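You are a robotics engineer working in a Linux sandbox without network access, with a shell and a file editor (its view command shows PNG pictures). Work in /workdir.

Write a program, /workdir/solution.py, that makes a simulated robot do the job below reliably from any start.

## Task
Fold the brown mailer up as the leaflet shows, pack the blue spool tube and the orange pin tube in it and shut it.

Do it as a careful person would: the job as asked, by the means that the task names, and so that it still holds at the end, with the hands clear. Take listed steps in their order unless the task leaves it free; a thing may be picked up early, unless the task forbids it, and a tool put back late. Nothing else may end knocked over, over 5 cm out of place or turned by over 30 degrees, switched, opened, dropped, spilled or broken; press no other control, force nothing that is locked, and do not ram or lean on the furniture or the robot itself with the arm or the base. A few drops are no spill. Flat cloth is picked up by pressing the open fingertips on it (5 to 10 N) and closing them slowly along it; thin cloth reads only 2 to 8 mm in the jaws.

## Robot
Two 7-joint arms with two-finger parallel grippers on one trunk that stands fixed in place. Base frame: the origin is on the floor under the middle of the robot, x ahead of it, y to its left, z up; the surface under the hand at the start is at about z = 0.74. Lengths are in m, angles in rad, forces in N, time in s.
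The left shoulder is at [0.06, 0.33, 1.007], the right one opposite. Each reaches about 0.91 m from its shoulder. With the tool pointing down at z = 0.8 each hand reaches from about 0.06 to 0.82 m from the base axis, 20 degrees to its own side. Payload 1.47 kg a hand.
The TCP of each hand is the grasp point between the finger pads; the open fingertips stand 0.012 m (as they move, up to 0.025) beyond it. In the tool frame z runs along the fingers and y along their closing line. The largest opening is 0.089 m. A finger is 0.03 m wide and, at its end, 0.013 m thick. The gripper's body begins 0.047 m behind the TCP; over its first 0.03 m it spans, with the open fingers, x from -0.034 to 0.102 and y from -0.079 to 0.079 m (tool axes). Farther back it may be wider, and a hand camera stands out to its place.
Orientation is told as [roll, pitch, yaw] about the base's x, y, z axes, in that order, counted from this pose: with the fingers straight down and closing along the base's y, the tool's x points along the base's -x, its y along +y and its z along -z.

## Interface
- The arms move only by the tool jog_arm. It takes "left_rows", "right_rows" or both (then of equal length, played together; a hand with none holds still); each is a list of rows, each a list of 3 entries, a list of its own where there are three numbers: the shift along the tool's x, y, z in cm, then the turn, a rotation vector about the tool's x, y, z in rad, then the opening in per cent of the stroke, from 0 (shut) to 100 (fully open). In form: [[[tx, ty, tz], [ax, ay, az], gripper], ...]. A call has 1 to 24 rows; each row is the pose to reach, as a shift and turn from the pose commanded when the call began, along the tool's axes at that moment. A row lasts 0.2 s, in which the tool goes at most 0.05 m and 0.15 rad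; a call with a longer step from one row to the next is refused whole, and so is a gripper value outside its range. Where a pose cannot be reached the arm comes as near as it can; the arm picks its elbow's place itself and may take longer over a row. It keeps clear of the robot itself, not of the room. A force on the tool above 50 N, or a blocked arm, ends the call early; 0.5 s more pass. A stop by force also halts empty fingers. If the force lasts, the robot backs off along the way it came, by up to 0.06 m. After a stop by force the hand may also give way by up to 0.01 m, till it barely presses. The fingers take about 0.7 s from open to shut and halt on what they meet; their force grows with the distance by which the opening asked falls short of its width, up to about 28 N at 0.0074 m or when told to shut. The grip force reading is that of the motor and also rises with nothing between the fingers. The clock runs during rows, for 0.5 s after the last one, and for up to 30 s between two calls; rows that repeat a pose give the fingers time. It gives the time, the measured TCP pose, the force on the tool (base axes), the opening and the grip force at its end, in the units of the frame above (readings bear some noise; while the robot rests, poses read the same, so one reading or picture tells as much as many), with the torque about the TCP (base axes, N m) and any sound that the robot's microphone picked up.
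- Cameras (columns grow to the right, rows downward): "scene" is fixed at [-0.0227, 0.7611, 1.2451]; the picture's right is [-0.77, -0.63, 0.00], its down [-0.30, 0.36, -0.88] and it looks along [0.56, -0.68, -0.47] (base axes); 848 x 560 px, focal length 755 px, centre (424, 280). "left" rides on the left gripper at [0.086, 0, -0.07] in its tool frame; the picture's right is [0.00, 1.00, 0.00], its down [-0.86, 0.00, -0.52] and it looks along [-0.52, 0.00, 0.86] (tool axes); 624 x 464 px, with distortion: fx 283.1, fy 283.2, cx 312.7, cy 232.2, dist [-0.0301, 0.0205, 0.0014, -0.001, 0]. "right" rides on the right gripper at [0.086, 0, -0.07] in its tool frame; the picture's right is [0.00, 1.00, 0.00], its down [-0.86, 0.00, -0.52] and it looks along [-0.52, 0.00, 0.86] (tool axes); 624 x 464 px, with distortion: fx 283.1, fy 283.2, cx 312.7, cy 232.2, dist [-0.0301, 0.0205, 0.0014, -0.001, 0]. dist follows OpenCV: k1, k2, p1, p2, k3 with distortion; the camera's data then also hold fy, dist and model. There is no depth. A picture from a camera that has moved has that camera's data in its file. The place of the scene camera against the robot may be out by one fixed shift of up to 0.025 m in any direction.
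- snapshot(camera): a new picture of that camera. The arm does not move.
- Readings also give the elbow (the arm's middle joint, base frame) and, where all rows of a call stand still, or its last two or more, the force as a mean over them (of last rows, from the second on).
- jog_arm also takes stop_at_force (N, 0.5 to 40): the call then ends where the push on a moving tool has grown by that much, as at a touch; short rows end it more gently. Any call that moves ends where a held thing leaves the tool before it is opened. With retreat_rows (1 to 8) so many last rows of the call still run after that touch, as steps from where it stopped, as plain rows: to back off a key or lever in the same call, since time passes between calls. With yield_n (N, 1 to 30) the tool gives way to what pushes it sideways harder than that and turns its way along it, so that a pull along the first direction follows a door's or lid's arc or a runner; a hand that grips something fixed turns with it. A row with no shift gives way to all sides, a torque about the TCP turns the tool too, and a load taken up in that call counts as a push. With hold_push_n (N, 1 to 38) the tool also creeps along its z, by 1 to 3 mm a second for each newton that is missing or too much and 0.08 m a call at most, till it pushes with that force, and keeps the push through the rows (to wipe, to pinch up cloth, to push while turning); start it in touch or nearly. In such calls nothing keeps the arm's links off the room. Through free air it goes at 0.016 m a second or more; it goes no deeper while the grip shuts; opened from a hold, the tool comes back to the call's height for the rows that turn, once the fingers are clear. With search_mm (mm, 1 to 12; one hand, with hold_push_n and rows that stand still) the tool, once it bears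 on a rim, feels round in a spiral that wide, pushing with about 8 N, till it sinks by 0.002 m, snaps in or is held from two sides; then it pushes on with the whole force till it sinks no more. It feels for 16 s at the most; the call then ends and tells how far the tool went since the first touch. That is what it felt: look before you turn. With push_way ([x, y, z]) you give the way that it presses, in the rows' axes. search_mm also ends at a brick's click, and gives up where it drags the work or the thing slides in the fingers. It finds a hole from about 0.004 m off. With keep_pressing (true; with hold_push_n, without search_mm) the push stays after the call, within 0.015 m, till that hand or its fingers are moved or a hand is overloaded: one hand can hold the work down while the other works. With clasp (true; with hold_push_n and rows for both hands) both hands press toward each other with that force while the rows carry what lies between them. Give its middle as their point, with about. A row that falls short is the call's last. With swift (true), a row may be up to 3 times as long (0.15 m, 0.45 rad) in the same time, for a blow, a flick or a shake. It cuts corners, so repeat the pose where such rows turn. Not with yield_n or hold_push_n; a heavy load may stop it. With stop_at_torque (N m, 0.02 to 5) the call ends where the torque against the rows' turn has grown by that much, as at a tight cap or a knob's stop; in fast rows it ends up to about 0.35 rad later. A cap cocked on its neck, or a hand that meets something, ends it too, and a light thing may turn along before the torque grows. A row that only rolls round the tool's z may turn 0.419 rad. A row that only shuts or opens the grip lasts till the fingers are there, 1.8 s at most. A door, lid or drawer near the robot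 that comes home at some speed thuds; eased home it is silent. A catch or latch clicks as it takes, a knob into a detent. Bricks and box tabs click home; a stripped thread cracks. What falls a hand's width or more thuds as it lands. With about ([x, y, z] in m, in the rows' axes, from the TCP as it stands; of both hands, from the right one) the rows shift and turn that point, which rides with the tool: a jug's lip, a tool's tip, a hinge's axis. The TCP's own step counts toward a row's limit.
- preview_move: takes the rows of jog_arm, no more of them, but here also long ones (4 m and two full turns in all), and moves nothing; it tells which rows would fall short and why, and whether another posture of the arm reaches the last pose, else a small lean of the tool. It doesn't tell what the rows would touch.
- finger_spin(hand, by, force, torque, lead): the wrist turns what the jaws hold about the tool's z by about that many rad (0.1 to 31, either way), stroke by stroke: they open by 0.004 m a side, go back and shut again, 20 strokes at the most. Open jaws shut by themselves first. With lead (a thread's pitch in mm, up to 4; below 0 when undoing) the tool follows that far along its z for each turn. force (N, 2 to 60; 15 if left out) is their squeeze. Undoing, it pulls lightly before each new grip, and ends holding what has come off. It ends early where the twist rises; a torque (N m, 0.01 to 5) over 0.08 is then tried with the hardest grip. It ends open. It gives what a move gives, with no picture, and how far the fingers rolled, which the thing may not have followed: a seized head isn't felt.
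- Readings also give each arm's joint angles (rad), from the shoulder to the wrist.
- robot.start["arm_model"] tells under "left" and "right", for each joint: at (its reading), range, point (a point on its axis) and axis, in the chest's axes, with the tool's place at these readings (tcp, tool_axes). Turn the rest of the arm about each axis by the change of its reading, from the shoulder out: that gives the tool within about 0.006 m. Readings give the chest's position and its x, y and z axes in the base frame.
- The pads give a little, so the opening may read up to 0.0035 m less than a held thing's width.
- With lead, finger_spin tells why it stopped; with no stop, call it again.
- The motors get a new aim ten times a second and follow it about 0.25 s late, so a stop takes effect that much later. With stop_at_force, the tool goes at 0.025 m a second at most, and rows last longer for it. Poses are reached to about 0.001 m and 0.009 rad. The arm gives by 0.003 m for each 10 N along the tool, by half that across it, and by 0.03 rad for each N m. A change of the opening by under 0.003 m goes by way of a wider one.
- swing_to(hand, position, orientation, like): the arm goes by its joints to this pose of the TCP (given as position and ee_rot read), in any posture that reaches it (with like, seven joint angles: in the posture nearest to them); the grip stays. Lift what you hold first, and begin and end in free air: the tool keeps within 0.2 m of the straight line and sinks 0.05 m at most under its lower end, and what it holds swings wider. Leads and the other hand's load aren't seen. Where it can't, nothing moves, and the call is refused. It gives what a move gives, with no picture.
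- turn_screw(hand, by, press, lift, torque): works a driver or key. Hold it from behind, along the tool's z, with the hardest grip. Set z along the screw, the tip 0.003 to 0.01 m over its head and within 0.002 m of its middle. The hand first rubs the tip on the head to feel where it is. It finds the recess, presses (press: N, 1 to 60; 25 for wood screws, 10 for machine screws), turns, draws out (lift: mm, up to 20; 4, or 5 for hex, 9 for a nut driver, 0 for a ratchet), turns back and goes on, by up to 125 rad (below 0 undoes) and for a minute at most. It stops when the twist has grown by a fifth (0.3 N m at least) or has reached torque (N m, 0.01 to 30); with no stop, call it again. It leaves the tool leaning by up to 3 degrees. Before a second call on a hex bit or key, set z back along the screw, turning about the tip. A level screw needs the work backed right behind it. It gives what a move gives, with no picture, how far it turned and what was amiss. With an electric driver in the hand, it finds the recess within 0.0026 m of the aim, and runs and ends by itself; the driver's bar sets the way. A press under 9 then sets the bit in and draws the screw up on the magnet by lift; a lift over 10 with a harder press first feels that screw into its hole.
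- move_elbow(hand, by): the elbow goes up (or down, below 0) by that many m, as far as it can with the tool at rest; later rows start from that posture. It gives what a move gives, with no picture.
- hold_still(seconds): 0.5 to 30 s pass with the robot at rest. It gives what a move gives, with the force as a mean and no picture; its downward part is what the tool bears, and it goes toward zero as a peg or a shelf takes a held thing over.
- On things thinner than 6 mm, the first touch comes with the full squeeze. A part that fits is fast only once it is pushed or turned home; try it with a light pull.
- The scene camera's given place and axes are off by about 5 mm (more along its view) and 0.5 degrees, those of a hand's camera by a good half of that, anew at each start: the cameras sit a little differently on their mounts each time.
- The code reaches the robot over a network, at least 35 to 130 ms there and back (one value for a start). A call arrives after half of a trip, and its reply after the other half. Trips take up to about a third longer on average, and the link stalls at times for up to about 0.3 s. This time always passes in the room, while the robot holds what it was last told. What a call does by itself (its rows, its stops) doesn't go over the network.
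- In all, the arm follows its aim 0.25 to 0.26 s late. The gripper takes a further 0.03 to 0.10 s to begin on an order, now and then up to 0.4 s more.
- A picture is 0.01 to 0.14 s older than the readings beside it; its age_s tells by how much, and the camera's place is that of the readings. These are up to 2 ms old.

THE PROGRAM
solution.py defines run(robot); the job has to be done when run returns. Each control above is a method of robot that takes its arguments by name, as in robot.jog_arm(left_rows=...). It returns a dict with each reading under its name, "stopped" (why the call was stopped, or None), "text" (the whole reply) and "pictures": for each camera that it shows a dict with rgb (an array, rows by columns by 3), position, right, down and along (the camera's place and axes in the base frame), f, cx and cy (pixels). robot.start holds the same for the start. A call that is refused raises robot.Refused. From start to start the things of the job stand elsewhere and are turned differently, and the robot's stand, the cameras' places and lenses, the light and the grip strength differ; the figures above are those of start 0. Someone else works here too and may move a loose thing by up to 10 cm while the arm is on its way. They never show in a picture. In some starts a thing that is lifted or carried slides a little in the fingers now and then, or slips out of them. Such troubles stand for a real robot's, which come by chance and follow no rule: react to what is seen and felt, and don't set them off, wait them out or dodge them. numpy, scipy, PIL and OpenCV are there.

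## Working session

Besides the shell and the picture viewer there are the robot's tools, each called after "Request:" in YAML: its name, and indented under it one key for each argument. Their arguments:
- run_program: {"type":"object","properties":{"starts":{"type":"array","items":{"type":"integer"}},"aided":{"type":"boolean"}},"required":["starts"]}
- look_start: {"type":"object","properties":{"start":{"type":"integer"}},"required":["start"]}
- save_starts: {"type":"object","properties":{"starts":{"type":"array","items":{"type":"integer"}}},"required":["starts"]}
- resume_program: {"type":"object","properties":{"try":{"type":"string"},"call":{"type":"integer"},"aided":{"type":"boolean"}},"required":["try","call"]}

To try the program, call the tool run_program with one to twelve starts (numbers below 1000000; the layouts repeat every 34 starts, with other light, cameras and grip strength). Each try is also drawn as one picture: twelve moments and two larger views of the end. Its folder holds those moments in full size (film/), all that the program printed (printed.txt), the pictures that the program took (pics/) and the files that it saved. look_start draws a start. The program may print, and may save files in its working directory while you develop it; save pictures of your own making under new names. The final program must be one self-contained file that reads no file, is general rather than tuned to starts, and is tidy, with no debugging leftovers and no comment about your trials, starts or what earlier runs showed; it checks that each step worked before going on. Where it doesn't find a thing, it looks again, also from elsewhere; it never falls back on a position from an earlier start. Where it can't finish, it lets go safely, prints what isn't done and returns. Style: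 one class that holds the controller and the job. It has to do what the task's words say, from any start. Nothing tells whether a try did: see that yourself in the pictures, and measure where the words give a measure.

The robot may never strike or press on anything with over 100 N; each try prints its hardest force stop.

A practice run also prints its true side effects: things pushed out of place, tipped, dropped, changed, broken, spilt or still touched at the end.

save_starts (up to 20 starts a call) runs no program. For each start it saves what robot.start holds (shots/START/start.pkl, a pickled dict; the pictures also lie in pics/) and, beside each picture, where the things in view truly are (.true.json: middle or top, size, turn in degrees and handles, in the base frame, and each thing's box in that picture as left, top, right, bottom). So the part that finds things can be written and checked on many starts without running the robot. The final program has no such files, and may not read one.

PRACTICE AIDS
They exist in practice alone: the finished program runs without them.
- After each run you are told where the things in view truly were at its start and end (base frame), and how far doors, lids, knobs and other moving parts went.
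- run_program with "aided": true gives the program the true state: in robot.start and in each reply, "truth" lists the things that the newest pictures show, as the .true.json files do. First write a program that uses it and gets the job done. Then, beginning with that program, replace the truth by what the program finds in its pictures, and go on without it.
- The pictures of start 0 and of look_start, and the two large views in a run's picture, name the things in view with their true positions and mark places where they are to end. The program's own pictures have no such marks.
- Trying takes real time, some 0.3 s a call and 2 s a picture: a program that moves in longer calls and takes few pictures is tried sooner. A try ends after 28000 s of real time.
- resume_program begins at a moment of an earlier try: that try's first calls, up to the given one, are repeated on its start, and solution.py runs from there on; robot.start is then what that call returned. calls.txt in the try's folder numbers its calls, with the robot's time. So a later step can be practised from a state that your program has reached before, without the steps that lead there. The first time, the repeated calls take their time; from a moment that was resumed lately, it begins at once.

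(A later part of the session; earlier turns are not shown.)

```bash
cd /workdir; cat src/f_fold*; cat mk2.py dev.py
```

```text
    # The front and back walls

    def on_floor(self, angle):
        """The shut fingers on the floor, when that is turned up by angle about the back wall's crease."""
        point = vec(-15, 51.5, HALF) + turn_x(-angle) @ vec(0, -33, HALF)
        return touching(point, turn_x(-angle) @ UP, (0, 0.45 * angle), 90)

    def crease_back(self):
        """Hold the back wall down, lift the floor by its overhanging end, then press the floor flat again."""
        def lift(angle, bite=0):
            return hook(51.5, 161.4, angle, np.interp(angle, (15, 50), (14, 28)), bite)

        if self.holder:
            self.holder = None
            self.back_off(self.worker)
        if not self.at_home(2):
            self.lay_out()
        hold = touching((15, 88, 3), UP, (0, 22), 90)
        self.reach(assist=moved(lift(0), 30, -12, 120))
        self.reach(raised(hold, 90))
        self.move([raised(hold, 40), raised(hold, 8)], [moved(lift(0), 0, -12, 50), moved(lift(0), 0, -12)], hold=1)
        self.move(raised(hold, -6), speed=6, hold=3)
        self.bear_down(self.worker, 18)
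        self.move(assist=lift(0, 3), speed=6, hold=1)
        self.move(assist=[lift(angle, 3) for angle in (5, 10, 15, 20, 30, 40, 50, 62, 75, 88, 100)], speed=20, hold=1)
        self.wait(4.5)
        self.move(assist=[lift(angle) for angle in (85, 70, 55, 42)] + [moved(lift(42), y=-35)])
        self.move([raised(hold, 15), moved(self.on_floor(48), 0, 6, 6)], moved(lift(42), y=-55))
        self.move([self.on_floor(angle) for angle in (48, 36, 24, 12, 0)], speed=8)
        self.move(raised(self.on_floor(0), -7), pose((70, -115, 140), (0, -20), 270), speed=12, hold=1)
        self.holder = self.worker

    def fold_front(self):
        """Hook the front wall from under the table's edge and bend it well over, so that it springs back upright."""
        def lift(angle, depth=14, bite=0):
            over = max(0, angle - 90)
            return hook(-51.5, 58.4, angle, depth, bite, 38 + 0.15 * over, 27 + 0.22 * over)

        if not self.holder:
            self.reach(raised(self.on_floor(0), 130))
            self.move(raised(self.on_floor(0), 10), speed=20, hold=1)
            self.move(raised(self.on_floor(0), -5), speed=6, hold=3)
            self.holder = self.worker
        self.bear_down(self.worker, 14)
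        start = max(0, self.fold("front") - 4)
        self.reach(assist=moved(lift(start), 30, -15, 110))
        self.move(assist=[moved(lift(start), 0, -15, 50), moved(lift(start), 0, -12)], hold=1)
        self.move(assist=lift(start, bite=5), speed=6, hold=1)
        self.move(assist=[lift(a, bite=6 - a / 10) for a in (10, 20, 30, 45, 60) if a > start]
                  + [lift(a, 12) for a in (75, 90, 105, 120, 135, 144)], speed=12, hold=2)
        self.wait(8)
        self.move(assist=[lift(120), lift(95), lift(78), moved(lift(78), 0, -10, 10), moved(lift(78), 80, -10, 65)])

    def fold_back(self):
        """Hold a side panel down and push the back wall, with the lid on it, up and well over."""
        def push(angle, radius, depth=0, x=15, lean=8):
            return mirrored_in_y(hook(-51.5, radius, angle, depth, 0, x, lean))

        def lift(angle, depth=56):
            return push(angle, 210.5, depth, -35 + 0.7 * (angle - 44), -4 + 0.23 * max(0, angle - 62))

        start = self.fold("back") + 2
        hold = touching((170, -5, 3), UP, (15, 0), 0)
        behind = moved(lift(start, 52), y=14)
        above = raised(behind, 78) - vec(0, 0, 0, 0, 8, 0, 0)
        if self.holder:
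            self.holder = None
            self.move([raised(self.pose_of(self.worker), 110), pose((-35, 120, 185), (0, -10), 90), above])
        else:
            self.reach(moved(above, -150))
            self.move(above)
        self.reach(assist=pose((170, -15, 110), (15, 0), 0))
        self.move(behind, raised(hold, 8), hold=1)
        self.move(assist=raised(hold, -6), speed=6, hold=3)
        self.bear_down(self.helper, 15)
        self.move([lift(a) for a in (start, 52, 62, 74, 80, 90, 100, 114) if a >= start], speed=25, hold=1)
        self.move([push(117, 120), push(120, 70)], speed=15, hold=1)
        self.move([push(a, 70) for a in (128, 136, 146, 156)], speed=8, hold=2)
        self.wait(8)
        away = moved(push(92, 150), 0, 30, 10)
        self.move([push(140, 70), push(125, 70), push(112, 80), push(108, 150), push(92, 150), away])
        self.move([moved(away, -90, 0, 30), pose((-215, 60, 170), (0, 0), 90)], raised(hold, 110))
        for side in HANDS:
            self.state[self.panel(f"{side} back ear") + 2] = -13

    def raise_walls(self):
        self.move(*(opened(self.pose_of(hand), 0) for hand in HANDS))
        self.crease("back", self.crease_back, 42, 25, "right")
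        self.crease("front", self.fold_front, 85, 74, "right")
        self.crease("back", self.fold_back, 90, 85, *HANDS)

    def pinching(self):
        return 1 < self.gap(self.helper) < 7

    def hold_front(self):
        """Pinch the front wall with the helping hand and bear down on it; higher up once the box is full."""
        x, z, lean = (30, 36, 5) if min(self.fold(f"{side} outer") for side in HANDS) > 70 else (45, 16, 12)

        def grip(gap=0, y=0):
            return pose((x, y - 51.5, z), (lean, 0), 0, gap)

        def step():
            wide = grip(36, -np.clip(45 * cos(self.fold("front")), -5, 9))
            self.reach(assist=moved(wide, 70, -10, 125 - z))
            self.move(assist=[moved(wide, 15, 0, 90 - z), moved(wide, 13, 0, 75 - z), wide], speed=25, hold=1)
            self.move(assist=[grip(20, -1), grip()], speed=5, hold=3)
            if not self.pinching():
                raise Setback("the fingers missed the wall")
            self.move(assist=raised(grip(), -4), speed=6, hold=2)
            self.holder = self.helper

        self.achieve("the front wall cannot be gripped", lambda: self.holder, step,
                     lambda: self.look(self.worker, guesses=({"front": 90}, {})))

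    def release_front(self):
        loose = opened(raised(self.pose_of(self.helper), 4), 24)
        self.move(assist=[opened(loose, 0), loose], hold=2)
        over = moved(loose, 0.2 * (78 - loose[2]), 0, 78 - loose[2])
        self.move(assist=[over, pose((130, -70, 115), (5, 0), 0, 24), pose((200, -50, 140), (5, 0), 0)], speed=30)
        self.holder = None

    def slide_to(self, place):
        """Slide the mailer by its held front wall."""
        grip = self.pose_of(self.helper)
        self.move(assist=raised(grip, 6))
        self.state[:3] = place
        self.move(assist=raised(grip, 6), speed=12, turn_rate=2.5)
        self.move(assist=grip, speed=6, hold=1)

    # The ears

    def back_ear(self, angle, height, radius, wall=85):
        """A point on the outer face of the back ear, and the normal there."""
        axes = turn_x(wall) @ turn_y(angle)
        return vec(-85, 51.5, HALF) + axes @ vec(-radius, height, -HALF), -axes[:, 2]

    def crease_back_ear(self):
        """Break the back ear's crease from behind, low down, so that the wall does not go with it."""
        def push(angle):
            def at(*values):
                return np.interp(angle, (0, 30, 55, 90, 125), values)

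            lean, spin = (at(-36, -42, -36, -40, -44), at(24, 4, -8, -17, -17)), at(186, 212, 205, 180, 180)
            if angle > 40:
                return touching(*self.back_ear(angle, at(0, 0, 16, 23, 26), at(0, 0, 42, 37, 37), at(0, 0, 90, 86, 86)),
                                lean, spin)
            point = self.back_ear(angle, at(17, 16, 16, 0, 0), 43, at(85, 88, 88, 0, 0))[0]
            return pose(point, lean, spin, contact=(FINGER, -12.7, -5))

        behind = moved(push(0), y=12 - 43 * sin(min(0, self.fold("back ear"))))
        self.reach(pose((-230, 20, 130), (-10, 0), 170))
        self.move([moved(behind, -45, 0, 60), moved(behind, -25, 0, 5), behind], hold=1)
        self.move([push(a) for a in (0, 10, 20, 30, 40, 55, 70, 85, 100, 116)], speed=12, hold=12)
        self.move([push(a) for a in (100, 80, 62)] + [moved(push(62), -30, 0, 30), pose((-200, -10, 125), (-5, 0), 180)])

    def press_back_ear(self):
        """Bend the back ear far over with an upright finger, so that it stays square."""
        def push(angle):
            return touching(*self.back_ear(angle, 13, 27), (1, np.interp(angle, (60, 120), (-26, -21))), -75)

        start = np.clip(self.fold("back ear") + 4, 50, 80)
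        before = moved(push(start), -8, -4)
        self.reach(pose((-170, -10, 110), (0, -10), -75))
        self.move([moved(before, -5, -25, 60), before], hold=1)
        self.move([push(a) for a in (start + 8, 90, 110, 130, 145, 158)], speed=12, hold=6)
        self.wait(5)
        self.move([push(130), push(105), push(85), moved(push(85), -10), moved(push(85), -12, -25, 60),
                   pose((-170, -15, 115), (-5, -10), -60)])

    def square_back(self):
        """Push the back wall upright by the lid's wing."""
        def push(y):
            return pose((-122, y + 8, 112), (-22, 0), 0)

        self.reach(pose((-190, 10, 120), (-15, 0), 0))
        self.move([pose((-190, 100, 120), (-22, 0), 0), push(100)])
        self.move(push(54), speed=15, hold=3)
        self.move([push(80), pose((-200, 90, 120), (-22, 0), 0), pose((-200, 0, 130), (-15, 0), 0)])

    def fold_front_ear(self):
        def push(angle):
            axes = turn_z(-angle)
            return touching(vec(-85, -52, 34) + axes @ vec(-30, -HALF, 0), -axes[:, 1],
                            (-14, np.interp(angle, (20, 90), (0, -15))), 175)

        start = np.clip(self.fold("front ear") - 5, 0, 70)
        before = moved(push(start), -14 * sin(start), -14 * cos(start))
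        self.reach(pose((-190, -30, 115), (-10, 0), 175))
        self.move([raised(before, 50), before], hold=1)
        self.move([push(a) for a in (start, 20, 40, 60, 80, 100, 120, 140, 158) if a >= start], speed=15, hold=16)
        self.move([push(a) for a in (135, 110, 85, 70)] + [moved(push(70), -20, -10, 45),
                                                          pose((-190, -30, 115), (-10, 0), 175)])

    # The side walls

    def lift_side(self):
        """Roll the blank on its far side, get a finger under the side panel and crease it."""
        def lift(angle, depth, bite=0):
            axes = turn_y(angle)
            end = vec(-88.3, -22, HALF) + axes @ vec(bite - 123.3, 0, -HALF)
            way = vec(-sin(35), 0, cos(35)) if angle < 55 else -axes[:, 0]
            return pose(end - depth * way, (-35, 0), 0, contact=(FINGER, 0, 0))

        down = self.pose_of(self.helper)
        level = raised(down, 4)
        roll, pivot = (7.5, 88) if self.fold(f"{self.helper} outer") > 45 else (5.3, 212)
        rolled = np.r_[vec(pivot, 0, 0) + turn_y(roll) @ (level[:3] - (pivot, 0, 0)), level[3] + roll, level[4:]]
        under = raised(lift(0, 15, 4), 33)
        self.reach(pose((-220, -10, 110), (-20, 0), 0))
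        self.move([moved(under, -20, 10, 50), moved(under, -25)], [level, rolled], hold=1)
        try:
            self.move(under, speed=8, hold=1)
            self.move([lift(25, 15, 5), lift(35, 15, 5), lift(40, 17, 5)], [(level + rolled) / 2, level, down],
                      speed=8, hold=4)
        except Setback:
            self.move(assist=down, speed=8)
            raise
        self.move([lift(a, 20, 3) for a in (50, 60, 75, 85, 96)], speed=20, hold=10)
        self.move([lift(a, 20) for a in (70, 50, 42)] + [moved(lift(42, 20), -14), moved(lift(42, 20), -16, 0, 70)])

    def roll_side(self):
        """Stand the outer wall up, roll the inner wall over the ears and squeeze it until its tab clicks in."""
        def behind_end(outer, top, depth=16):
            def along(angle):
                return vec(-cos(angle), 0, sin(angle))

            total = outer + top
            normal = vec(-sin(total), 0, -cos(total))
            spin, gap = np.interp(total, (46, 90, 180), (-52, -62, -82)), np.interp(top, (30, 90), (30, 62))
            end = vec(-88.3, -4, HALF) + 59 * along(outer) + 6.7 * along(outer + top / 2) + 57.6 * along(total)
            if total < 90:
                finger = touching(end + HALF * normal - depth * UP, vec(-1, 0, 0), (0, 0), spin)
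            else:
                finger = touching(end + HALF * normal - depth * along(total), normal, (0, 0), spin)
            return opened(moved(finger, gap / 2 * sin(spin), -gap / 2 * cos(spin)), gap)

        def jaws(z, gap, outside=-89.5):
            return pose((outside + gap / 2, -8, z), (0, 0), -90, gap)

        start = np.clip(self.fold("outer"), 35, 58)
        before = moved(behind_end(start, 0, 24), -18)
        self.reach(moved(before, 0, 0, 70))
        self.move([moved(before, -5, 0, 30), before])
        self.move([behind_end(start, 0, 24), behind_end(60, 0, 21), behind_end(75, 0, 18), behind_end(90, 0)],
                  speed=20, hold=3)
        self.move([behind_end(91, top) for top in (15, 30, 45, 60, 75, 90)], speed=10, hold=5)
        self.move([jaws(44, 54, -93), jaws(27, 43)], speed=8, hold=3)
        self.move([jaws(19, 32), jaws(18, 26)], speed=4, hold=3)
        self.move([jaws(19, 18), jaws(20, 10), opened(jaws(20, 10), 0)], speed=3, hold=4)
        self.move(opened(jaws(20, 10), 5.5), hold=4)
        self.move([opened(jaws(z, 10), 5.5) for z in (10, 5)], speed=4, hold=4)
        self.move([opened(jaws(16, 10), 5.5), opened(jaws(16, 10), 24), opened(jaws(76, 10), 24)])
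        top = pose((-84, -8, 62), (0, 0), -90)
        self.move([raised(top, 14), raised(top, 8)], hold=2)
        self.move(raised(top, -8), speed=3, hold=3)
        self.move([raised(top, 20), moved(top, -80, 0, 60)])

    def build_side(self, side):
        """Fold in both ears of one side and lock its double wall over them."""
        self.side = side
        self.hold_front()
        if (abs(self.state[:3] - self.stand) > (25, 15, 6)).any():
            self.slide_to(self.stand)
            self.look(self.worker)
        self.crease("back ear", self.crease_back_ear, 58, 42)
        self.crease("back ear", self.press_back_ear, 85, 78)
        self.crease("back", self.square_back, 89, 85)
        self.crease("front ear", self.fold_front_ear, 85, 78)
        self.crease("outer", self.lift_side, 46, 30)
        self.crease("back", self.square_back, 89, 85)
        shapes = [dict(zip(("outer", "top", "inner"), angles)) for angles in ((90, 90, 90), (51, 54, 40), (48, 0, 0))]
        self.achieve(f"the {side} wall does not lock", lambda: self.fold("outer") > 78, self.roll_side,
                     lambda: self.look(self.worker, guesses=shapes))
        for name in ("outer", "top", "inner", "front ear", "back ear"):
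            self.state[self.panel(name) + 2] = 90
        if side == "right":
            self.slide_to(vec(-20, max(490, self.edge + 52), 0))
        self.release_front()
        self.look(*HANDS)

    # The lid

    def fold_wing(self):
        """Bend a wing of the upright lid far over, so that it stays square."""
< truncated lines 286-306 >
...  lid = turn_x(self.fold("back") + self.fold("lid") - 90)

        def pinch(angle, gap=0, x=-54):
            point = vec(x, 51.5, 60.6) + lid @ (99.4 * UP + turn_x(angle) @ (31 * UP))
            return pose_from_axes(point, lid @ turn_x(angle) @ turn_y(-75) @ TOOL_DOWN, gap, 180 - 0.85 * angle)

        start = max(0, self.fold("flap"))
        self.reach(raised(pinch(start, x=-135), 15))
        self.move([pinch(start, 30, -110), pinch(start, 30)], hold=1)
        self.move([pinch(start, 15), pinch(start)], speed=5, hold=3)
        self.move([pinch(a) for a in (start, 15, 30, 45, 60, 75, 90, 108) if a >= start], turn_rate=4, hold=8)
        self.move([pinch(85), pinch(62), pinch(62, 24), pinch(62, 24, -135), pinch(62, 0, -165)])

    def prepare_lid(self, side):
        self.side = side
        self.outlook = pose((-170, 0, 285), (-33, 0), 180)
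        self.hold_front()
        if side == "left":
            self.crease("flap", self.crease_flap, 58, 48)
        self.crease("wing", self.fold_wing, 90, 80)
        self.release_front()
        self.look(*HANDS)

    def steady_box(self):
        """Bear down on the side wall with both fingers of the helping hand."""
        press = pose((97, -8, 65), (20, 0), 0, 40)
        self.reach(assist=moved(press, 80, 0, 70))
        self.move(assist=[moved(press, 10, 0, 30), raised(press, 5)], hold=1)
        self.move(assist=raised(press, -6), speed=5, hold=3)
        self.bear_down(self.helper, 18)

    def on_flap(self, lid, flap, radius=39):
        """Open jaws with the front finger on the flap, radius from its crease, and the rear one on the lid."""
        tilt = lid + flap - 90
        lean = (-12, np.interp(tilt, (-55, -5, 48, 85), (14, 4, -12, -19)))
        axes, normal, lid_normal = tool_axes(lean, 180), turn_x(tilt) @ UP, turn_x(lid - 90) @ UP
        inner = normal @ axes[:, 1] > 0
        point = (LID_HINGE + turn_x(lid) @ (99.4 * UP) + turn_x(tilt) @ vec(0, -radius - 7 * inner, HALF)
                 + normal * FINGER * abs(normal @ axes[:, 0]) + 7 * inner * axes[:, 1])
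        gap = 56
        if lid > 10:
            gap = (lid_normal @ (LID_HINGE - point) + np.interp(lid, (52, 62), (2, 0))
                   + FINGER * abs(lid_normal @ axes[:, 0])) / (lid_normal @ axes[:, 1])
        return pose(point, lean, 180, gap, (0, -gap / 2, 0))

    def press_lid(self, start, radius):
        """Push the lid home with the rear finger, radius from its hinge, and keep it there for a while."""
        def on_lid(lid):
            lean = (-12, np.interp(lid, (75, 82, 90, 94), (-15, -8, -2, 0)))
            lift = HALF + FINGER * abs(turn_x(lid - 90) @ UP @ tool_axes(lean, 180)[:, 0])
            return pose(LID_HINGE + turn_x(lid) @ vec(0, lift, radius), lean, 180, 52, (0, 26, 0))

        if self.pose_of(self.worker)[2] > 125:
            self.move([raised(on_lid(start), 50), raised(on_lid(start), 10)], hold=1)
        self.move([on_lid(lid) for lid in (start, 82, 90, 94, 97) if lid >= start], speed=4, hold=2)
        self.wait(6)
        self.move(raised(on_lid(90), 60), speed=8)

    def tuck_in(self):
        """Shut the lid with open jaws: the front finger folds the flap in while the rear one drives the lid."""
        lid, flap = self.fold("back") + self.fold("lid") - 90, self.fold("flap")
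        self.steady_box()
        self.reach(pose((-170, 30, 240), (-10, 0), 180))
        if lid > 62 and flap > 85:
            self.press_lid(lid, 70)
        else:
            above = self.on_flap(lid, flap)
            self.move([pose((-60, 40, 260), (-10, 0), 180), raised(above, 45), raised(above, 10)], hold=1)
            if lid < 20:
                self.move([above] + [self.on_flap(lid + 2, a) for a in (70, 80, 92, 106) if a > flap], speed=8, hold=3)
                self.move([self.on_flap(a, 108) for a in (15, 28, 40, 50) if a > lid], speed=8, hold=3)
            else:
                self.move([above] + [self.on_flap(54, a) for a in (70, 85, 100) if a > flap], speed=8, hold=3)
            self.move(self.on_flap(55, 114, 37), speed=6, hold=3)
            self.move([self.on_flap(59, 114, 36), self.on_flap(63, 114, 34)], speed=6, hold=3)
            last = self.on_flap(74, 103, 18)
            self.move([self.on_flap(68, 111, 27), last], speed=6, hold=3)
            self.press_lid(75, np.linalg.norm((last[:3] + tcp(last)[1][:, 1] * last[6] / 2 - LID_HINGE)[1:]))
        self.move(pose((-170, 0, 160), (0, 0), 180), [raised(self.pose_of(self.helper), 40), pose((190, 0, 160))])

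    def shut(self):
        self.side = "left"
        shapes = [{"lid": lid, "flap": flap} for lid, flap in ((90, 90), (75, 102), (52, 65), (25, 50), (0, 35))]
        self.achieve("the lid does not stay shut", lambda: self.fold("lid") > 84, self.tuck_in,
                     lambda: self.look(*HANDS, guesses=shapes))

    # The job

    def stages(self):
        return [("find the things", self.survey),
                ("lay out the blank", self.lay_out),
                ("raise the front and back walls", self.raise_walls),
                ("lock the left wall", lambda: self.build_side("left")),
                ("lock the right wall", lambda: self.build_side("right")),
                ("pack the blue spool tube", lambda: self.pack(BLUE)),
                ("pack the orange pin tube", lambda: self.pack(ORANGE)),
                ("fold the right wing", lambda: self.prepare_lid("right")),
                ("fold the left wing and the flap", lambda: self.prepare_lid("left")),
                ("shut the lid", self.shut)]

    def run(self):
        stages = self.stages()
        for index, (_, stage) in enumerate(stages):
            try:
                stage()
            except (Unfinished, Setback, self.robot.Refused) as trouble:
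                self.back_off(*HANDS)
                print(f"Stopped: {trouble}. Not done: {', '.join(name for name, _ in stages[index:])}.")
                return
        print("The mailer is folded, packed and shut.")


def run(robot):
    MailerJob(robot).run()
"""mk2.py [last=N] [tries=N] [loud=N] [from=RUN:T] [extra=file] | final : build solution.py"""
import sys,os,pickle,zlib,base64,build
o=dict(a.split('=') for a in sys.argv[1:] if '=' in a);src=build.source()
def records(run):
    with open(f'runs/{run}/rec.pkl','rb') as f:
        while True:
            try:yield pickle.load(f)
            except EOFError:return
if __name__=='__main__':
    if 'final' in sys.argv: open('solution.py','w').write(src);sys.exit()
    res=None
    if 'from' in o:
        run,t=o['from'].split(':');S=[r for r in records(run) if r['kind']=='state' and r['t']<=float(t)+.6][-1]
        calls=[l.split() for l in open(f'runs/{run}/calls.txt')];c=[x for x in calls if x[0].isdigit() and float(x[1])<=S['t']+.051][-1]
        print('resume',run,'t',S['t'],'stage',S['stage'],'call',c);res=base64.b64encode(zlib.compress(pickle.dumps(S))).decode()
    tail=f"\nDEV_LINE={src.count(chr(10))+1};LAST={o.get('last',99)};TRIES={o.get('tries',3)};LOUD={o.get('loud',24)};WATCH={o.get('watch','').split(',')};EXTRA=None\nRESUME={res!r}\n"
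    open('solution.py','w').write(src+tail+open('dev.py').read()+(open(o['extra']).read() if 'extra' in o else ''))


# ---------------------------------------------------------------- development wrapper
import pickle, time, traceback, sys, copy, builtins
np.set_printoptions(precision=1, suppress=True, linewidth=220)
_log = open("log.txt", "w"); _rec = open("rec.pkl", "wb")
def log(*a): _log.write(" ".join(str(x) for x in a) + "\n"); _log.flush()
def rec(kind, **d): pickle.dump(dict(kind=kind, **d), _rec); _rec.flush()
def print(*a): log("PRINT", *a); builtins.print(*a)
LONG = {"front": "front wall", "back": "back wall", "lid": "lid", "flap": "tuck flap"}
for _s in HANDS:
    LONG.update({f"{_s} {a}": f"{_s} {b}" for a, b in (("front ear", "front ear"), ("back ear", "back ear"), ("wing", "lid wing"), ("outer", "outer wall"), ("top", "wall top"), ("inner", "inner wall"))})
SHORT = dict(zip(MODEL.names[1:], "fw bw lid tuck lfe lbe lw lo lt li rfe rbe rw ro rt ri".split()))
def f1(v): return "(" + " ".join(f"{x:.1f}" for x in v) + ")"
def f0(v): return "(" + " ".join(f"{x:.0f}" for x in v) + ")"
def where():
    f = sys._getframe(); n = []
    while f:
        if f.f_lineno < DEV_LINE and "solution" in f.f_code.co_filename + "solution" and f.f_globals.get("DEV_LINE") and f.f_code.co_name not in ("jog", "move", "swing", "reach", "<lambda>", "<listcomp>", "wait", "bring", "bear_down"):
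            n.append(f"{f.f_code.co_name}:{f.f_lineno}")
        f = f.f_back
    return (n + ["?"])[0]
class Spy:
    def __init__(s, robot): s.r = robot; s.start = robot.start; s.Refused = robot.Refused; s.t = robot.start["t"]; s.T = {}; s.seen = {}; s.truth(robot.start)
    def truth(s, r):
        t = r.get("truth") or []
        if isinstance(t, dict): t = t.get("things", [])
        for x in t: s.T[x["name"]] = x; s.seen[x["name"]] = s.t
    def __getattr__(s, name):
        def call(**kw):
            try: r = getattr(s.r, name)(**kw)
            except s.Refused as e: log("  REFUSED", name, where(), str(e)[:200]); raise
            s.t = r.get("t", s.t)
            if name == "snapshot": s.truth(r); return r
            if name == "preview_move": return r
            F = {h: TO_ROOM @ r[h + "_wrist_force"] for h in HANDS}
            extra = [l[:150] for l in r["text"].split("\n") if l and not l.startswith(("t:", "left_", "right_", "chest", "left joints", "right joints", "hardest", "stops so"))]
            rec("call", name=name, at=where(), kw=kw, r={k: v for k, v in r.items() if k not in ("pictures", "truth", "arm_model")}, side=s.job.side, state=s.job.state.copy())
            if extra or r["stopped"] or max(np.linalg.norm(f) for f in F.values()) > LOUD:
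                log(f"   {s.t:.0f} {where()}", *(f"{h[0]}F{f0(F[h])} g{1000*r[h+'_finger_gap']:.1f}" for h in HANDS), r["stopped"] or "", *extra)
            return r
        return call
KEEP = "state".split()
class Dev(MailerJob):
    stage = 0; last = None
    def dump(s): rec("state", t=s.robot.t, stage=s.stage, d={k: copy.deepcopy(v) for k, v in s.__dict__.items() if k not in ("robot", "reading", "last", "stage")})
    def true_state(s):
        T = s.robot.T; out = np.full(len(s.state), np.nan); new = lambda n: n in T and s.robot.t - s.robot.seen[n] < 1.5
        if new("brown mailer"): m = T["brown mailer"]; out[:3] = *to_room(m["centre"])[:2], (m["yaw"] + 270) % 360 - 180
        for i, n in enumerate(MODEL.names[1:]):
            if new("brown mailer " + LONG[n]): out[3 + i] = T["brown mailer " + LONG[n]]["now"]
        return out
    def report(s, tag):
        t = s.true_state(); d = s.state - t; d[2] = wrap(d[2]); tilt = s.robot.T.get("brown mailer", {}).get("tilt")
        log(f"  {tag} {s.robot.t:.0f} {f1(s.state[:3])} err{f1(d[:3])}" + (f" tilt{tilt}" if tilt else ""), f"sh{s.last.share:.2f}" if s.last else "",
            *(f"{SHORT[n]}={a:.0f}" + (f"/{b:.0f}" if abs(a - b) > 2.5 else "?" if np.isnan(b) and s.robot.T else "") for n, a, b in zip(MODEL.names[1:], s.state[3:], t[3:])
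              if abs(a - b) > 2.5 or not (abs(a) < 2.5 or abs(a - 90) < 2.5)))
        rec("truth", t=s.robot.t, est=s.state.copy(), true=t)
    def fit(s, *a, **k): s.last = MailerJob.fit(s, *a, **k); return s.last
    def view(s, camera, picture=None):
        picture = picture or s.robot.snapshot(camera=camera)["pictures"][camera]
        rec("view", t=s.robot.t, camera=camera, at=where(), meta={k: v for k, v in picture.items() if k != "rgb"}, key=int(picture["rgb"].astype(np.int64).sum()),
            reading={k: v for k, v in s.reading.items() if k not in ("pictures", "truth", "arm_model", "text")}, aimed=dict(s.aimed), mounts=s.mounts.copy(), tint=dict(s.tint),
            true=s.true_state(), things={k: v for k, v in s.robot.T.items() if "tube" in k})
        v = MailerJob.view(s, camera, picture); v.key = int(picture["rgb"].astype(np.int64).sum()); return v
    def track(s, views, guesses=({},), calibrate=False, **k):
        rec("track", t=s.robot.t, keys=[v.key for v in views], guesses=guesses, state=s.state.copy(), side=s.side, mounts=s.mounts.copy(), true=s.true_state(), calibrate=calibrate)
        try: return MailerJob.track(s, views, guesses, calibrate, **k)
        except Setback: log("  TRACK FAILED"); raise
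        finally: s.report("track")
    def tube_in(s, views, tube, height=0):
        p = MailerJob.tube_in(s, views, tube, height); t = s.robot.T.get(tube.name)
        true = np.r_[to_room(t["centre"])[:2], t["yaw"] + 90, to_room(t["centre"])[2] - 13] if t else np.full(4, np.nan)
        d = None if p is None else p - true
        if d is not None: d[2] = wrap(d[2], 180)
        log(f"  tube {tube.name[:4]} {s.robot.t:.0f}", "".join(v.camera[0] for v in views), f0(true) if p is None else f0(p), "NONE" if p is None else "err" + f1(d), f"tilt{t['tilt']}" if t and t.get("tilt") else "")
        return p
    def achieve(s, what, done, step, check, tries=3):
        def step2():
            s.dump(); log(f"> {getattr(step, '__qualname__', '').replace('MailerJob.', '').replace('.<locals>.step', '')} {s.side[0]} {s.robot.t:.0f}")
            try: step()
            except Setback as e: log("  SETBACK", str(e)[:150]); raise
        def check2(): check(); s.dump()
        return MailerJob.achieve(s, what, done, step2, check2, min(tries, TRIES) if tries <= 3 else tries)
    def move(s, *a, **k):
        MailerJob.move(s, *a, **k); w = where()
        if w.split(":")[0] in WATCH and s.robot.T:
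            for c in ("scene", s.helper): s.robot.snapshot(camera=c)
            t = s.true_state(); d = t[:3] - s.state[:3]; g = lambda n: t[s.panel(n) + 2]
            names = ("lid", "flap", "left wing", "right wing") if s.stage > 6 else ("outer", "top", "inner", "back", "front")
            log(f"  watch {s.robot.t:.0f} {w} d{f0(d)}", f0([g(n) for n in names]), *(f"F{f0(turn_z(-s.state[2]) @ s.force(h))}" for h in (s.worker, s.helper)), f"g{s.gap(s.worker):.1f}")
    def map_table(s, *a):
        s.report("survey"); MailerJob.map_table(s, *a); log("  edge", s.edge, "sides", s.sides, "home", s.home, "mounts", *map(f1, s.mounts))
    def stages(s):
        def wrapped(i, name, stage):
            def go():
                s.stage = i; s.dump(); log(f"== {i} {name} t={s.robot.t:.0f} real={time.time() - T0:.0f}"); stage()
            return name, go
        return [wrapped(i, *x) for i, x in enumerate(MailerJob.stages(s))][s.stage:LAST + 1]
T0 = time.time()
def run(robot):
    spy = Spy(robot); job = spy.job = Dev(spy)
    if RESUME:
        import zlib, base64
        d = pickle.loads(zlib.decompress(base64.b64decode(RESUME))); job.__dict__.update(d["d"]); job.stage = d["stage"]
    try:
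        EXTRA(job) if EXTRA else job.run()
    except Exception:
        log(traceback.format_exc()); builtins.print("CRASH", traceback.format_exc()[-300:])
    job.dump(); log(f"== end t={spy.t:.0f} real={time.time() - T0:.0f}")
```

```bash
cd /workdir; sed -n 282,310p src/f_fold.py; echo ------; cat rp.py t15.py t16.py t17.py t18.py t19.py; nproc; free -g
```

```text
    # The lid

    def fold_wing(self):
        """Bend a wing of the upright lid far over, so that it stays square."""
        def push(angle):
            def at(*values):
                return np.interp(angle, (0, 30, 60, 90, 130, 165), values)

            axes = turn_z(angle)
            point = vec(-77, 51.5, 60.6 + at(47, 47, 50, 51, 51, 50)) + axes @ vec(-at(45, 45, 40, 38, 38, 38), HALF, 0)
            lean, spin = (at(-28, -34, -36, -40, -45, -45), at(18, 4, -6, -12, -18, -24)), at(186, 210, 200, 185, 180, 180)
            if angle <= 30:
                return pose(point, lean, spin, contact=(FINGER, -12.7, -5))
            return touching(point, axes[:, 1], lean, spin)

        behind = moved(push(0), y=14)
        self.reach(pose((-200, 40, 150), (-15, 0), 180))
        self.move([moved(behind, -50, 0, 10), behind], hold=1)
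        self.move([push(a) for a in (0, 10, 20, 30, 45, 60, 75, 90, 110, 130, 145, 160)], speed=12, hold=4)
        self.wait(5)
        self.move([push(135), push(110), push(88), moved(push(88), -60, 0, 30), pose((-200, 0, 160), (-10, 0), 180)])

    def crease_flap(self):
        """Pinch the tuck flap from the side and turn it forward: far enough to go in, but still springy."""
        lid = turn_x(self.fold("back") + self.fold("lid") - 90)

        def pinch(angle, gap=0, x=-54):
            point = vec(x, 51.5, 60.6) + lid @ (99.4 * UP + turn_x(angle) @ (31 * UP))
            return pose_from_axes(point, lid @ turn_x(angle) @ turn_y(-75) @ TOOL_DOWN, gap, 180 - 0.85 * angle)
------
"""offline replay of recorded views with the current source"""
import sys,glob,build,pickle,time
exec(build.source())
from mk2 import records
np.set_printoptions(precision=1,suppress=True,linewidth=200)
SHORT=dict(zip(MODEL.names[1:],"fw bw lid tuck lfe lbe lw lo lt li rfe rbe rw ro rt ri".split()))
f1=lambda v:'('+' '.join(f'{x:.1f}' for x in v)+')'
class Run:
    def __init__(s,run):
        s.run=run;s.R=list(records(run));s.V=[r for r in s.R if r['kind']=='view'];s.T=[r for r in s.R if r['kind']=='track'];s.S=[r for r in s.R if r['kind']=='state'];s.pics={}
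        s.files=sorted(glob.glob(f'runs/{run}/pics/*.png'),key=lambda f:int(f.split('/')[-1].split('_')[0]))
        s.job=MailerJob(SimpleNamespace(start=s.V[0]['reading']))
    def rgb(s,key):
        while key not in s.pics:
            f=s.files.pop(0);s.pics[int(cv2.imread(f).astype(np.int64).sum())]=f
        return cv2.imread(s.pics[key])[...,::-1]
    def view(s,r):
        if not isinstance(r,dict):r=[v for v in s.V if v['key']==r][0]
        s.job.reading=r['reading'];s.job.aimed=dict(r['aimed']);s.job.tint=s.job.tint or dict(s.V[-1]['tint'])
        v=s.job.view(r['camera'],dict(r['meta'],rgb=s.rgb(r['key'])));v.rec=r;return v
    def at(s,t):
        s.job.__dict__.update([r for r in s.S if r['t']<=t][-1]['d']);return s.job
def overlay(v,state,sc=1,reach=3):
    im=np.exp(v.light)[...,None]*np.exp(np.stack([-(v.yellow+.3),0*v.red,v.red+.17],-1))
    im=(255*np.clip(im/190,0,1)**.8*(.6+.4*v.free[...,None])).astype('u1');im=cv2.resize(im,None,fx=sc,fy=sc,interpolation=cv2.INTER_CUBIC)
    m=match_edges(v,panel_frames(state),reach)
    for p,n,o,q,ol,g in zip(m.pixels,m.normal,m.offset,m.quality,m.outline,m.grain):
        good=q>.25 and abs(o)<1.2+1.2/g
        cv2.circle(im,tuple(((p+.5)*sc*16-8).astype(int).tolist()),20,((0,255,0) if ol else (255,255,0)) if good else ((0,0,255) if ol else (255,0,255)),-1,cv2.LINE_AA,4)
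    return im
def sheet(ims,cols,f='view/m.png'):
    h=max(a.shape[0] for a in ims);w=max(a.shape[1] for a in ims);out=np.zeros((h*((len(ims)+cols-1)//cols),w*cols,3),'u1')
    for i,a in enumerate(ims): out[i//cols*h:i//cols*h+a.shape[0],i%cols*w:i%cols*w+a.shape[1]]=a
    cv2.imwrite(f,out)
def folds(est,true): return ' '.join(f"{SHORT[n]}={a:.0f}"+(f"/{b:.0f}" if abs(a-b)>2.5 else '?' if np.isnan(b) else '') for n,a,b in zip(MODEL.names[1:],est[3:],true[3:]) if abs(a-b)>2.5 or not(abs(a)<2.5 or abs(a-90)<2.5))
exec(open('rp.py').read())
R=Run(sys.argv[1]);ims=[]
for t in map(float,sys.argv[2:]):
    T=min(R.T,key=lambda T:abs(T['t']-t));j=R.at(T['t']-.5);j.mounts=T['mounts'];j.side=T['side']
    st=[r for r in R.R if r['kind']=='truth' and r['t']>=T['t']-.01][0]['est']
    for k in T['keys']:
        v=R.view(k);im=overlay(v,st,2 if v.camera=='scene' else 1)
        if v.camera=='scene':
            c=(project(v,np.r_[st[:2],90])[0]*2).astype(int);im=im[max(0,c[1]-232):c[1]+232,max(0,c[0]-200):c[0]+200]
        ims.append(im)
sheet(ims,len(T['keys']))
exec(open('rp.py').read())
D={}
for run in sys.argv[1:]:
    R=Run(run);tr=[r for r in R.R if r['kind']=='truth']
    for T in R.T:
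        if len(T['guesses'])<2: continue
        R.job.side=T['side'];est=[r for r in tr if r['t']>=T['t']-.01][0]['est'];n=list(T['guesses'][0])[0];p=R.job.panel(n)+2
        true=T['true'][p];
        if np.isnan(true):
            nx=[r['true'][p] for r in tr if r['t']>T['t']+1 and not np.isnan(r['true'][p])];s='?'
        D.setdefault((T['side'][0],n,T['guesses'][0][n]),[]).append(f"{est[p]:.0f}/{true:.0f}".replace('nan','?'))
for k,v in D.items():print(*k,':',*v)
"""t17.py out runs.. : retrack all multi-guess tracks, store results"""
exec(open('rp.py').read())
D={}
for run in sys.argv[2:]:
    R=Run(run);tr=[r for r in R.R if r['kind']=='truth']
    for T in R.T:
        n=list(T['guesses'][0]);
        if len(T['guesses'])<2 or n[0] in('front','back'): continue
        j=R.at(T['t']-.5);j.mounts=T['mounts'];j.side=T['side'];views=[R.view(k) for k in T['keys']];j.state=T['state'].copy()
        try: j.track(views,T['guesses'])
        except Setback: j.state*=np.nan
        ps=[j.panel(a)+2 for a in n[:2 if n[0]=='lid' else 1]]
        D.setdefault((T['side'][0],n[0],T['guesses'][0][n[0]]),[]).append((run,T['t'],j.state[ps],T['true'][ps],(j.state-T['true'])[:5]))
pickle.dump(D,open(sys.argv[1],'wb'))
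import pickle,sys,numpy as np
D={}
for f in sys.argv[1:]:
    for k,v in pickle.load(open(f,'rb')).items():D.setdefault(k,[]).extend(v)
for k,v in D.items():print(*k,':',*(','.join(f'{a:.0f}'+('?' if np.isnan(b) else f'/{b:.0f}[{r[0].split("start")[1]}]' if abs(a-b)>4 else '') for a,b in zip(r[2],r[3])) for r in v))
E=np.array([r[4] for v in D.values() for r in v]);print(np.nanmean(E,0).round(1),np.nanstd(E,0).round(1),np.nanmax(abs(E),0).round(1))
"""t19.py run:side:panel:firstguess[:k] ... : overlays at the true state and at the fitted one"""
exec(open('rp.py').read())
ims=[]
for a in sys.argv[1:]:
    run,side,name,g,*k=a.split(':');R=Run(run)
    T=[T for T in R.T if T['side'][0]==side and T['guesses'][0].get(name)==int(g)][int(k[0]) if k else 0]
    j=R.at(T['t']-.5);j.mounts=T['mounts'];j.side=T['side'];views=[R.view(k) for k in T['keys']];j.state=T['state'].copy();p=j.panel(name)+2
    sc=[];f0=j.fit;j.fit=lambda *a,**k:(sc.append(f0(*a,**k)),sc[-1])[1]
    j.track(views,T['guesses']);print(a,T['t'],'true',T['true'][p],[(round(f.state[p]),round(f.score,1)) for f in sc])
    tr=np.where(np.isnan(T['true']),j.state,T['true']);tr[:3]=j.state[:3];c=panel_frames(tr);c=c[0][p-2]+c[1][p-2][:,1]*25
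    for v,st in [(views[0],tr),(views[0],j.state),(views[-1],tr)]:
        s=4 if v.camera=='scene' else 2;im=overlay(v,st,s);u=(project(v,c)[0]*s).astype(int).clip(190,None);ims.append(im[u[1]-170:u[1]+170,u[0]-190:u[0]+190])
sheet(ims,3)
2
               total        used        free      shared  buff/cache   available
Mem:               3           0           2           0           0           3
Swap:              0           0           0
```

```bash
cd /workdir; python3 mk2.py watch=tuck_in,press_lid from=047_start3:641; cat f.sed; sed -f f.sed runs/048*/log.txt | tail -30
```

```text
resume 047_start3 t 640.9 stage 8 call ['341', '640.9', 's', 'swing_to']
s/ [lr][tio]=90\/[0-9]*//g; s/ [lr][fb]e=90[?\/][0-9]*//g; s/; the commanded pose is now.*//; s/stopped in row/row/; s/the held thing left the tool/LEFT/; s/  watch//; s/tuck_in://; s/press_lid:/P/; s/the force on the tool passed its limit at//; s/(the readings are.*//
== 8 fold the left wing and the flap t=642 real=1194
> hold_front l 642
  track 656 (-22.1 500.3 1.2) err(-0.1 0.3 0.2) sh0.98 lo=87?
> crease_flap l 656
 660 crease_flap:1425 d(0 -0 -0) (-1 0 1 89) F(0 0 -1) F(2 -3 9) g30.4
 663 crease_flap:1426 d(0 -0 -0) (-1 0 1 89) F(-3 0 3) F(2 -3 9) g2.8
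 672 crease_flap:1427 d(0 -0 -0) (4 106 1 89) F(-4 -1 2) F(1 -3 6) g3.1
 675 crease_flap:1428 d(0 -0 -0) (1 nan 1 89) F(-0 1 0) F(1 -3 7) g0.0
  track 678 (-22.6 501.1 1.1) err(0.4 1.1 0.1) sh0.83 bw=87 tuck=57? lo=87?
> fold_wing l 678
  track 700 (-22.5 501.1 1.1) err(0.5 0.1 0.1) sh0.96 tuck=49? lw=32? lo=87/90
> fold_wing l 700
  track 722 (-22.4 501.1 1.1) err(0.6 0.1 0.1) sh0.98 tuck=48? lw=60? lo=87?
> fold_wing l 722
  track 744 (-22.4 501.1 1.2) err(0.6 0.1 0.2) sh0.98 tuck=48? lw=36? lo=87?
PRINT Stopped: the wing panel does not stay folded. Not done: fold the left wing and the flap, shut the lid.
== end t=753 real=1500
```

Request:
resume_program:
  try: "047_start3"
  call: 341
  aided: true

```text
start 3: the program ran to its end; ended at 757 s after 73 calls; force stops 0; side effects: none; picture: runs/049_start3/film.png
truly, at the start (base frame, m): brown mailer middle [0.614, -0.039, 0.741], turned -122.0 degrees; blue spool tube middle [0.547, 0.287, 0.753], turned 88.0 degrees; brown mailer inside top [0.617, -0.041, 0.743], turned -122.0 degrees; orange pin tube middle [0.614, -0.266, 0.753], turned -28.0 degrees; brown mailer left front ear middle [0.603, 0.094, 0.741], turned to -0.0 degrees (shut 90.0, open 0.0); brown mailer right inner wall middle [0.518, -0.194, 0.741], turned to -0.0 degrees (shut 90.0, open 0.0); brown mailer right wall top middle [0.534, -0.167, 0.741], turned to -0.0 degrees (shut 90.0, open 0.0); brown mailer right front ear middle [0.49, -0.088, 0.741], turned to -0.0 degrees (shut 90.0, open 0.0); brown mailer left inner wall middle [0.71, 0.116, 0.741], turned to -0.0 degrees (shut 90.0, open 0.0); brown mailer left wall top middle [0.693, 0.089, 0.741], turned to -0.0 degrees (shut 90.0, open 0.0); brown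 mailer right outer wall middle [0.552, -0.139, 0.741], turned to -0.0 degrees (shut 90.0, open 0.0); brown mailer left outer wall middle [0.676, 0.061, 0.741], turned to -0.0 degrees (shut 90.0, open 0.0); brown mailer front wall middle [0.545, 0.003, 0.741], turned to 0.0 degrees (shut 90.0, open 0.0); brown mailer right back ear middle [0.625, -0.172, 0.741], turned to 0.0 degrees (shut 90.0, open 0.0); brown mailer left back ear middle [0.738, 0.01, 0.741], turned to 0.0 degrees (shut 90.0, open 0.0); brown mailer right lid wing middle [0.699, -0.207, 0.741], turned to 0.0 degrees (shut 90.0, open 0.0)
truly, at the end (base frame, m): brown mailer middle [0.501, 0.023, 0.741], turned -89.0 degrees; brown mailer right wall top middle [0.503, -0.063, 0.8], turned to 93.1 degrees (shut 90.0, open 0.0); brown mailer left wall top middle [0.499, 0.108, 0.8], turned to 92.9 degrees (shut 90.0, open 0.0); brown mailer right lid wing middle [0.503, -0.055, 0.777], turned to 89.1 degrees (shut 90.0, open 0.0); brown mailer left lid wing middle [0.5, 0.099, 0.777], turned to 91.8 degrees (shut 90.0, open 0.0); brown mailer right outer wall middle [0.503, -0.066, 0.771], turned to 89.5 degrees (shut 90.0, open 0.0); brown mailer left outer wall middle [0.499, 0.111, 0.771], turned to 89.5 degrees (shut 90.0, open 0.0); brown mailer right inner wall middle [0.502, -0.059, 0.771], turned to 86.2 degrees (shut 90.0, open 0.0); brown mailer left inner wall middle [0.499, 0.104, 0.771], turned to 86.4 degrees (shut 90.0, open 0.0); brown mailer lid middle [0.501, 0.023, 0.798], turned to 91.3 degrees (shut 90.0, open 0.0); brown mailer back wall middle [0.552, 0.024, 0.771], turned to 91.3 degrees (shut 90.0, open 0.0); brown mailer front wall middle [0.448, 0.022, 0.771], turned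 to 88.2 degrees (shut 90.0, open 0.0)
truly, parts that move: brown mailer left front ear turns from 90 (shut) to 0 (open) degrees: -0 at the start, -0 to 89.4 on the way, 89.4 at the end; brown mailer right inner wall turns from 90 (shut) to 0 (open) degrees: -0 at the start, -0 to 86.2 on the way, 86.2 at the end; brown mailer right wall top turns from 90 (shut) to 0 (open) degrees: -0 at the start, -0 to 93.3 on the way, 93.1 at the end; brown mailer right front ear turns from 90 (shut) to 0 (open) degrees: -0 at the start, -0 to 89.9 on the way, 89.4 at the end; brown mailer left inner wall turns from 90 (shut) to 0 (open) degrees: -0 at the start, -0 to 86.4 on the way, 86.4 at the end; brown mailer left wall top turns from 90 (shut) to 0 (open) degrees: -0 at the start, -0 to 93.3 on the way, 92.9 at the end; brown mailer right outer wall turns from 90 (shut) to 0 (open) degrees: -0 at the start, -0 to 90.4 on the way, 89.5 at the end; brown mailer left outer wall turns from 90 (shut) to 0 (open) degrees: -0 at the start, -0 to 89.5 on the way, 89.5 at the end
The mailer is folded, packed and shut.
```

```bash
cd /workdir; sed -f f.sed runs/049*/log.txt | tail -40
```

```text
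== 8 fold the left wing and the flap t=642 real=0
> hold_front l 642
  track 656 (-22.5 499.8 1.4) err(-0.5 0.8 0.4) sh0.98
> crease_flap l 656
  track 677 (-23.3 501.7 1.2) err(-0.3 0.7 0.2) sh0.81 tuck=57
> fold_wing l 677
  track 699 (-22.7 501.9 1.0) err(0.3 0.9 0.0) sh0.96 tuck=48 lw=87/92
  track 707 (-22.5 501.9 1.0) err(-0.5 0.9 -0.0) sh0.99 tuck=48 lw=87/92
== 9 shut the lid t=707 real=194
> tuck_in l 707
 723 1487 d(1 -1 0) (-1 49 92 89) F(-0 0 1) F(1 -1 19) g55.9
 726 1489 d(1 -1 0) (5 102 92 89) F(-0 -1 3) F(0 -2 20) g56.4
 731 1490 d(1 -1 0) (44 108 92 89) F(3 -1 4) F(1 -1 20) g52.5
 733 1493 d(1 -1 0) (49 113 92 89) F(0 -2 4) F(1 -1 19) g50.3
 735 1494 d(1 -1 0) (56 114 92 89) F(0 -3 5) F(0 -2 19) g49.7
 737 1496 d(-0 -1 0) (70 109 92 89) F(-1 2 2) F(-0 -2 19) g38.5
 740 P1474 d(-0 -1 0) (91 88 92 89) F(-2 1 7) F(1 -2 20) g52.5
 749 P1476 d(-0 -1 0) (91 88 92 89) F(-0 0 0) F(0 -1 18) g52.0
   751 1498 lF(-3 1 2) g16.8 rF(0 0 0) g39.5 row 4 (right hand): LEFT
 753 1498 d(-0 -1 0) (91 88 92 89) F(-0 -0 -1) F(0 -0 0) g0.2
  track 757 (-22.2 501.8 1.1) err(0.8 0.8 0.1) sh0.66 lid=87/91 tuck=77? lw=87/92
PRINT The mailer is folded, packed and shut.
== end t=757 real=313
```

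View /workdir/runs/049_start3/film.png

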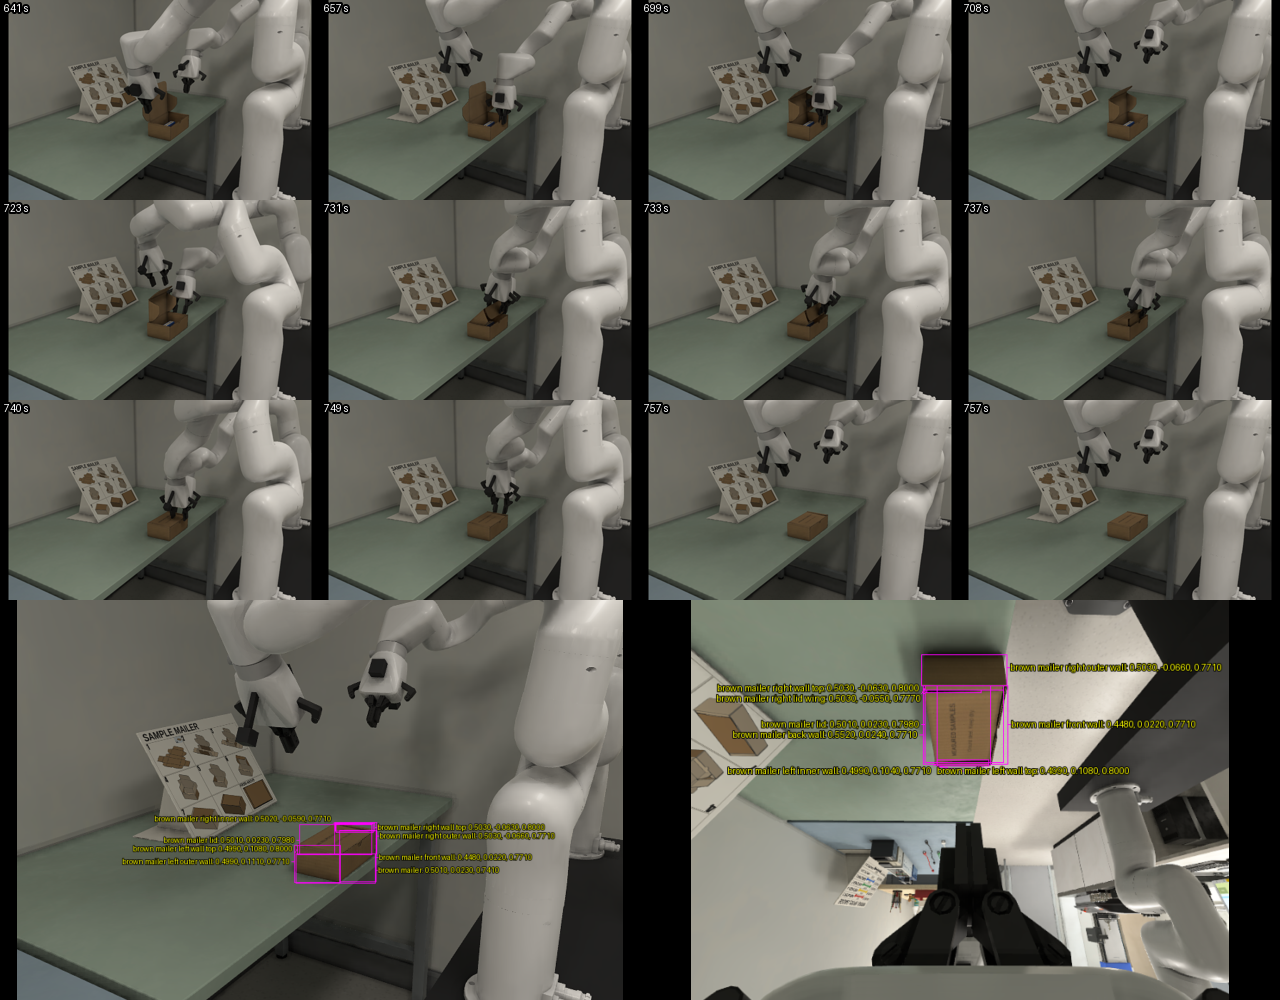

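```bash
cd /workdir; python3 t15.py 049_start3 707 757
```

```text
(no output)
```

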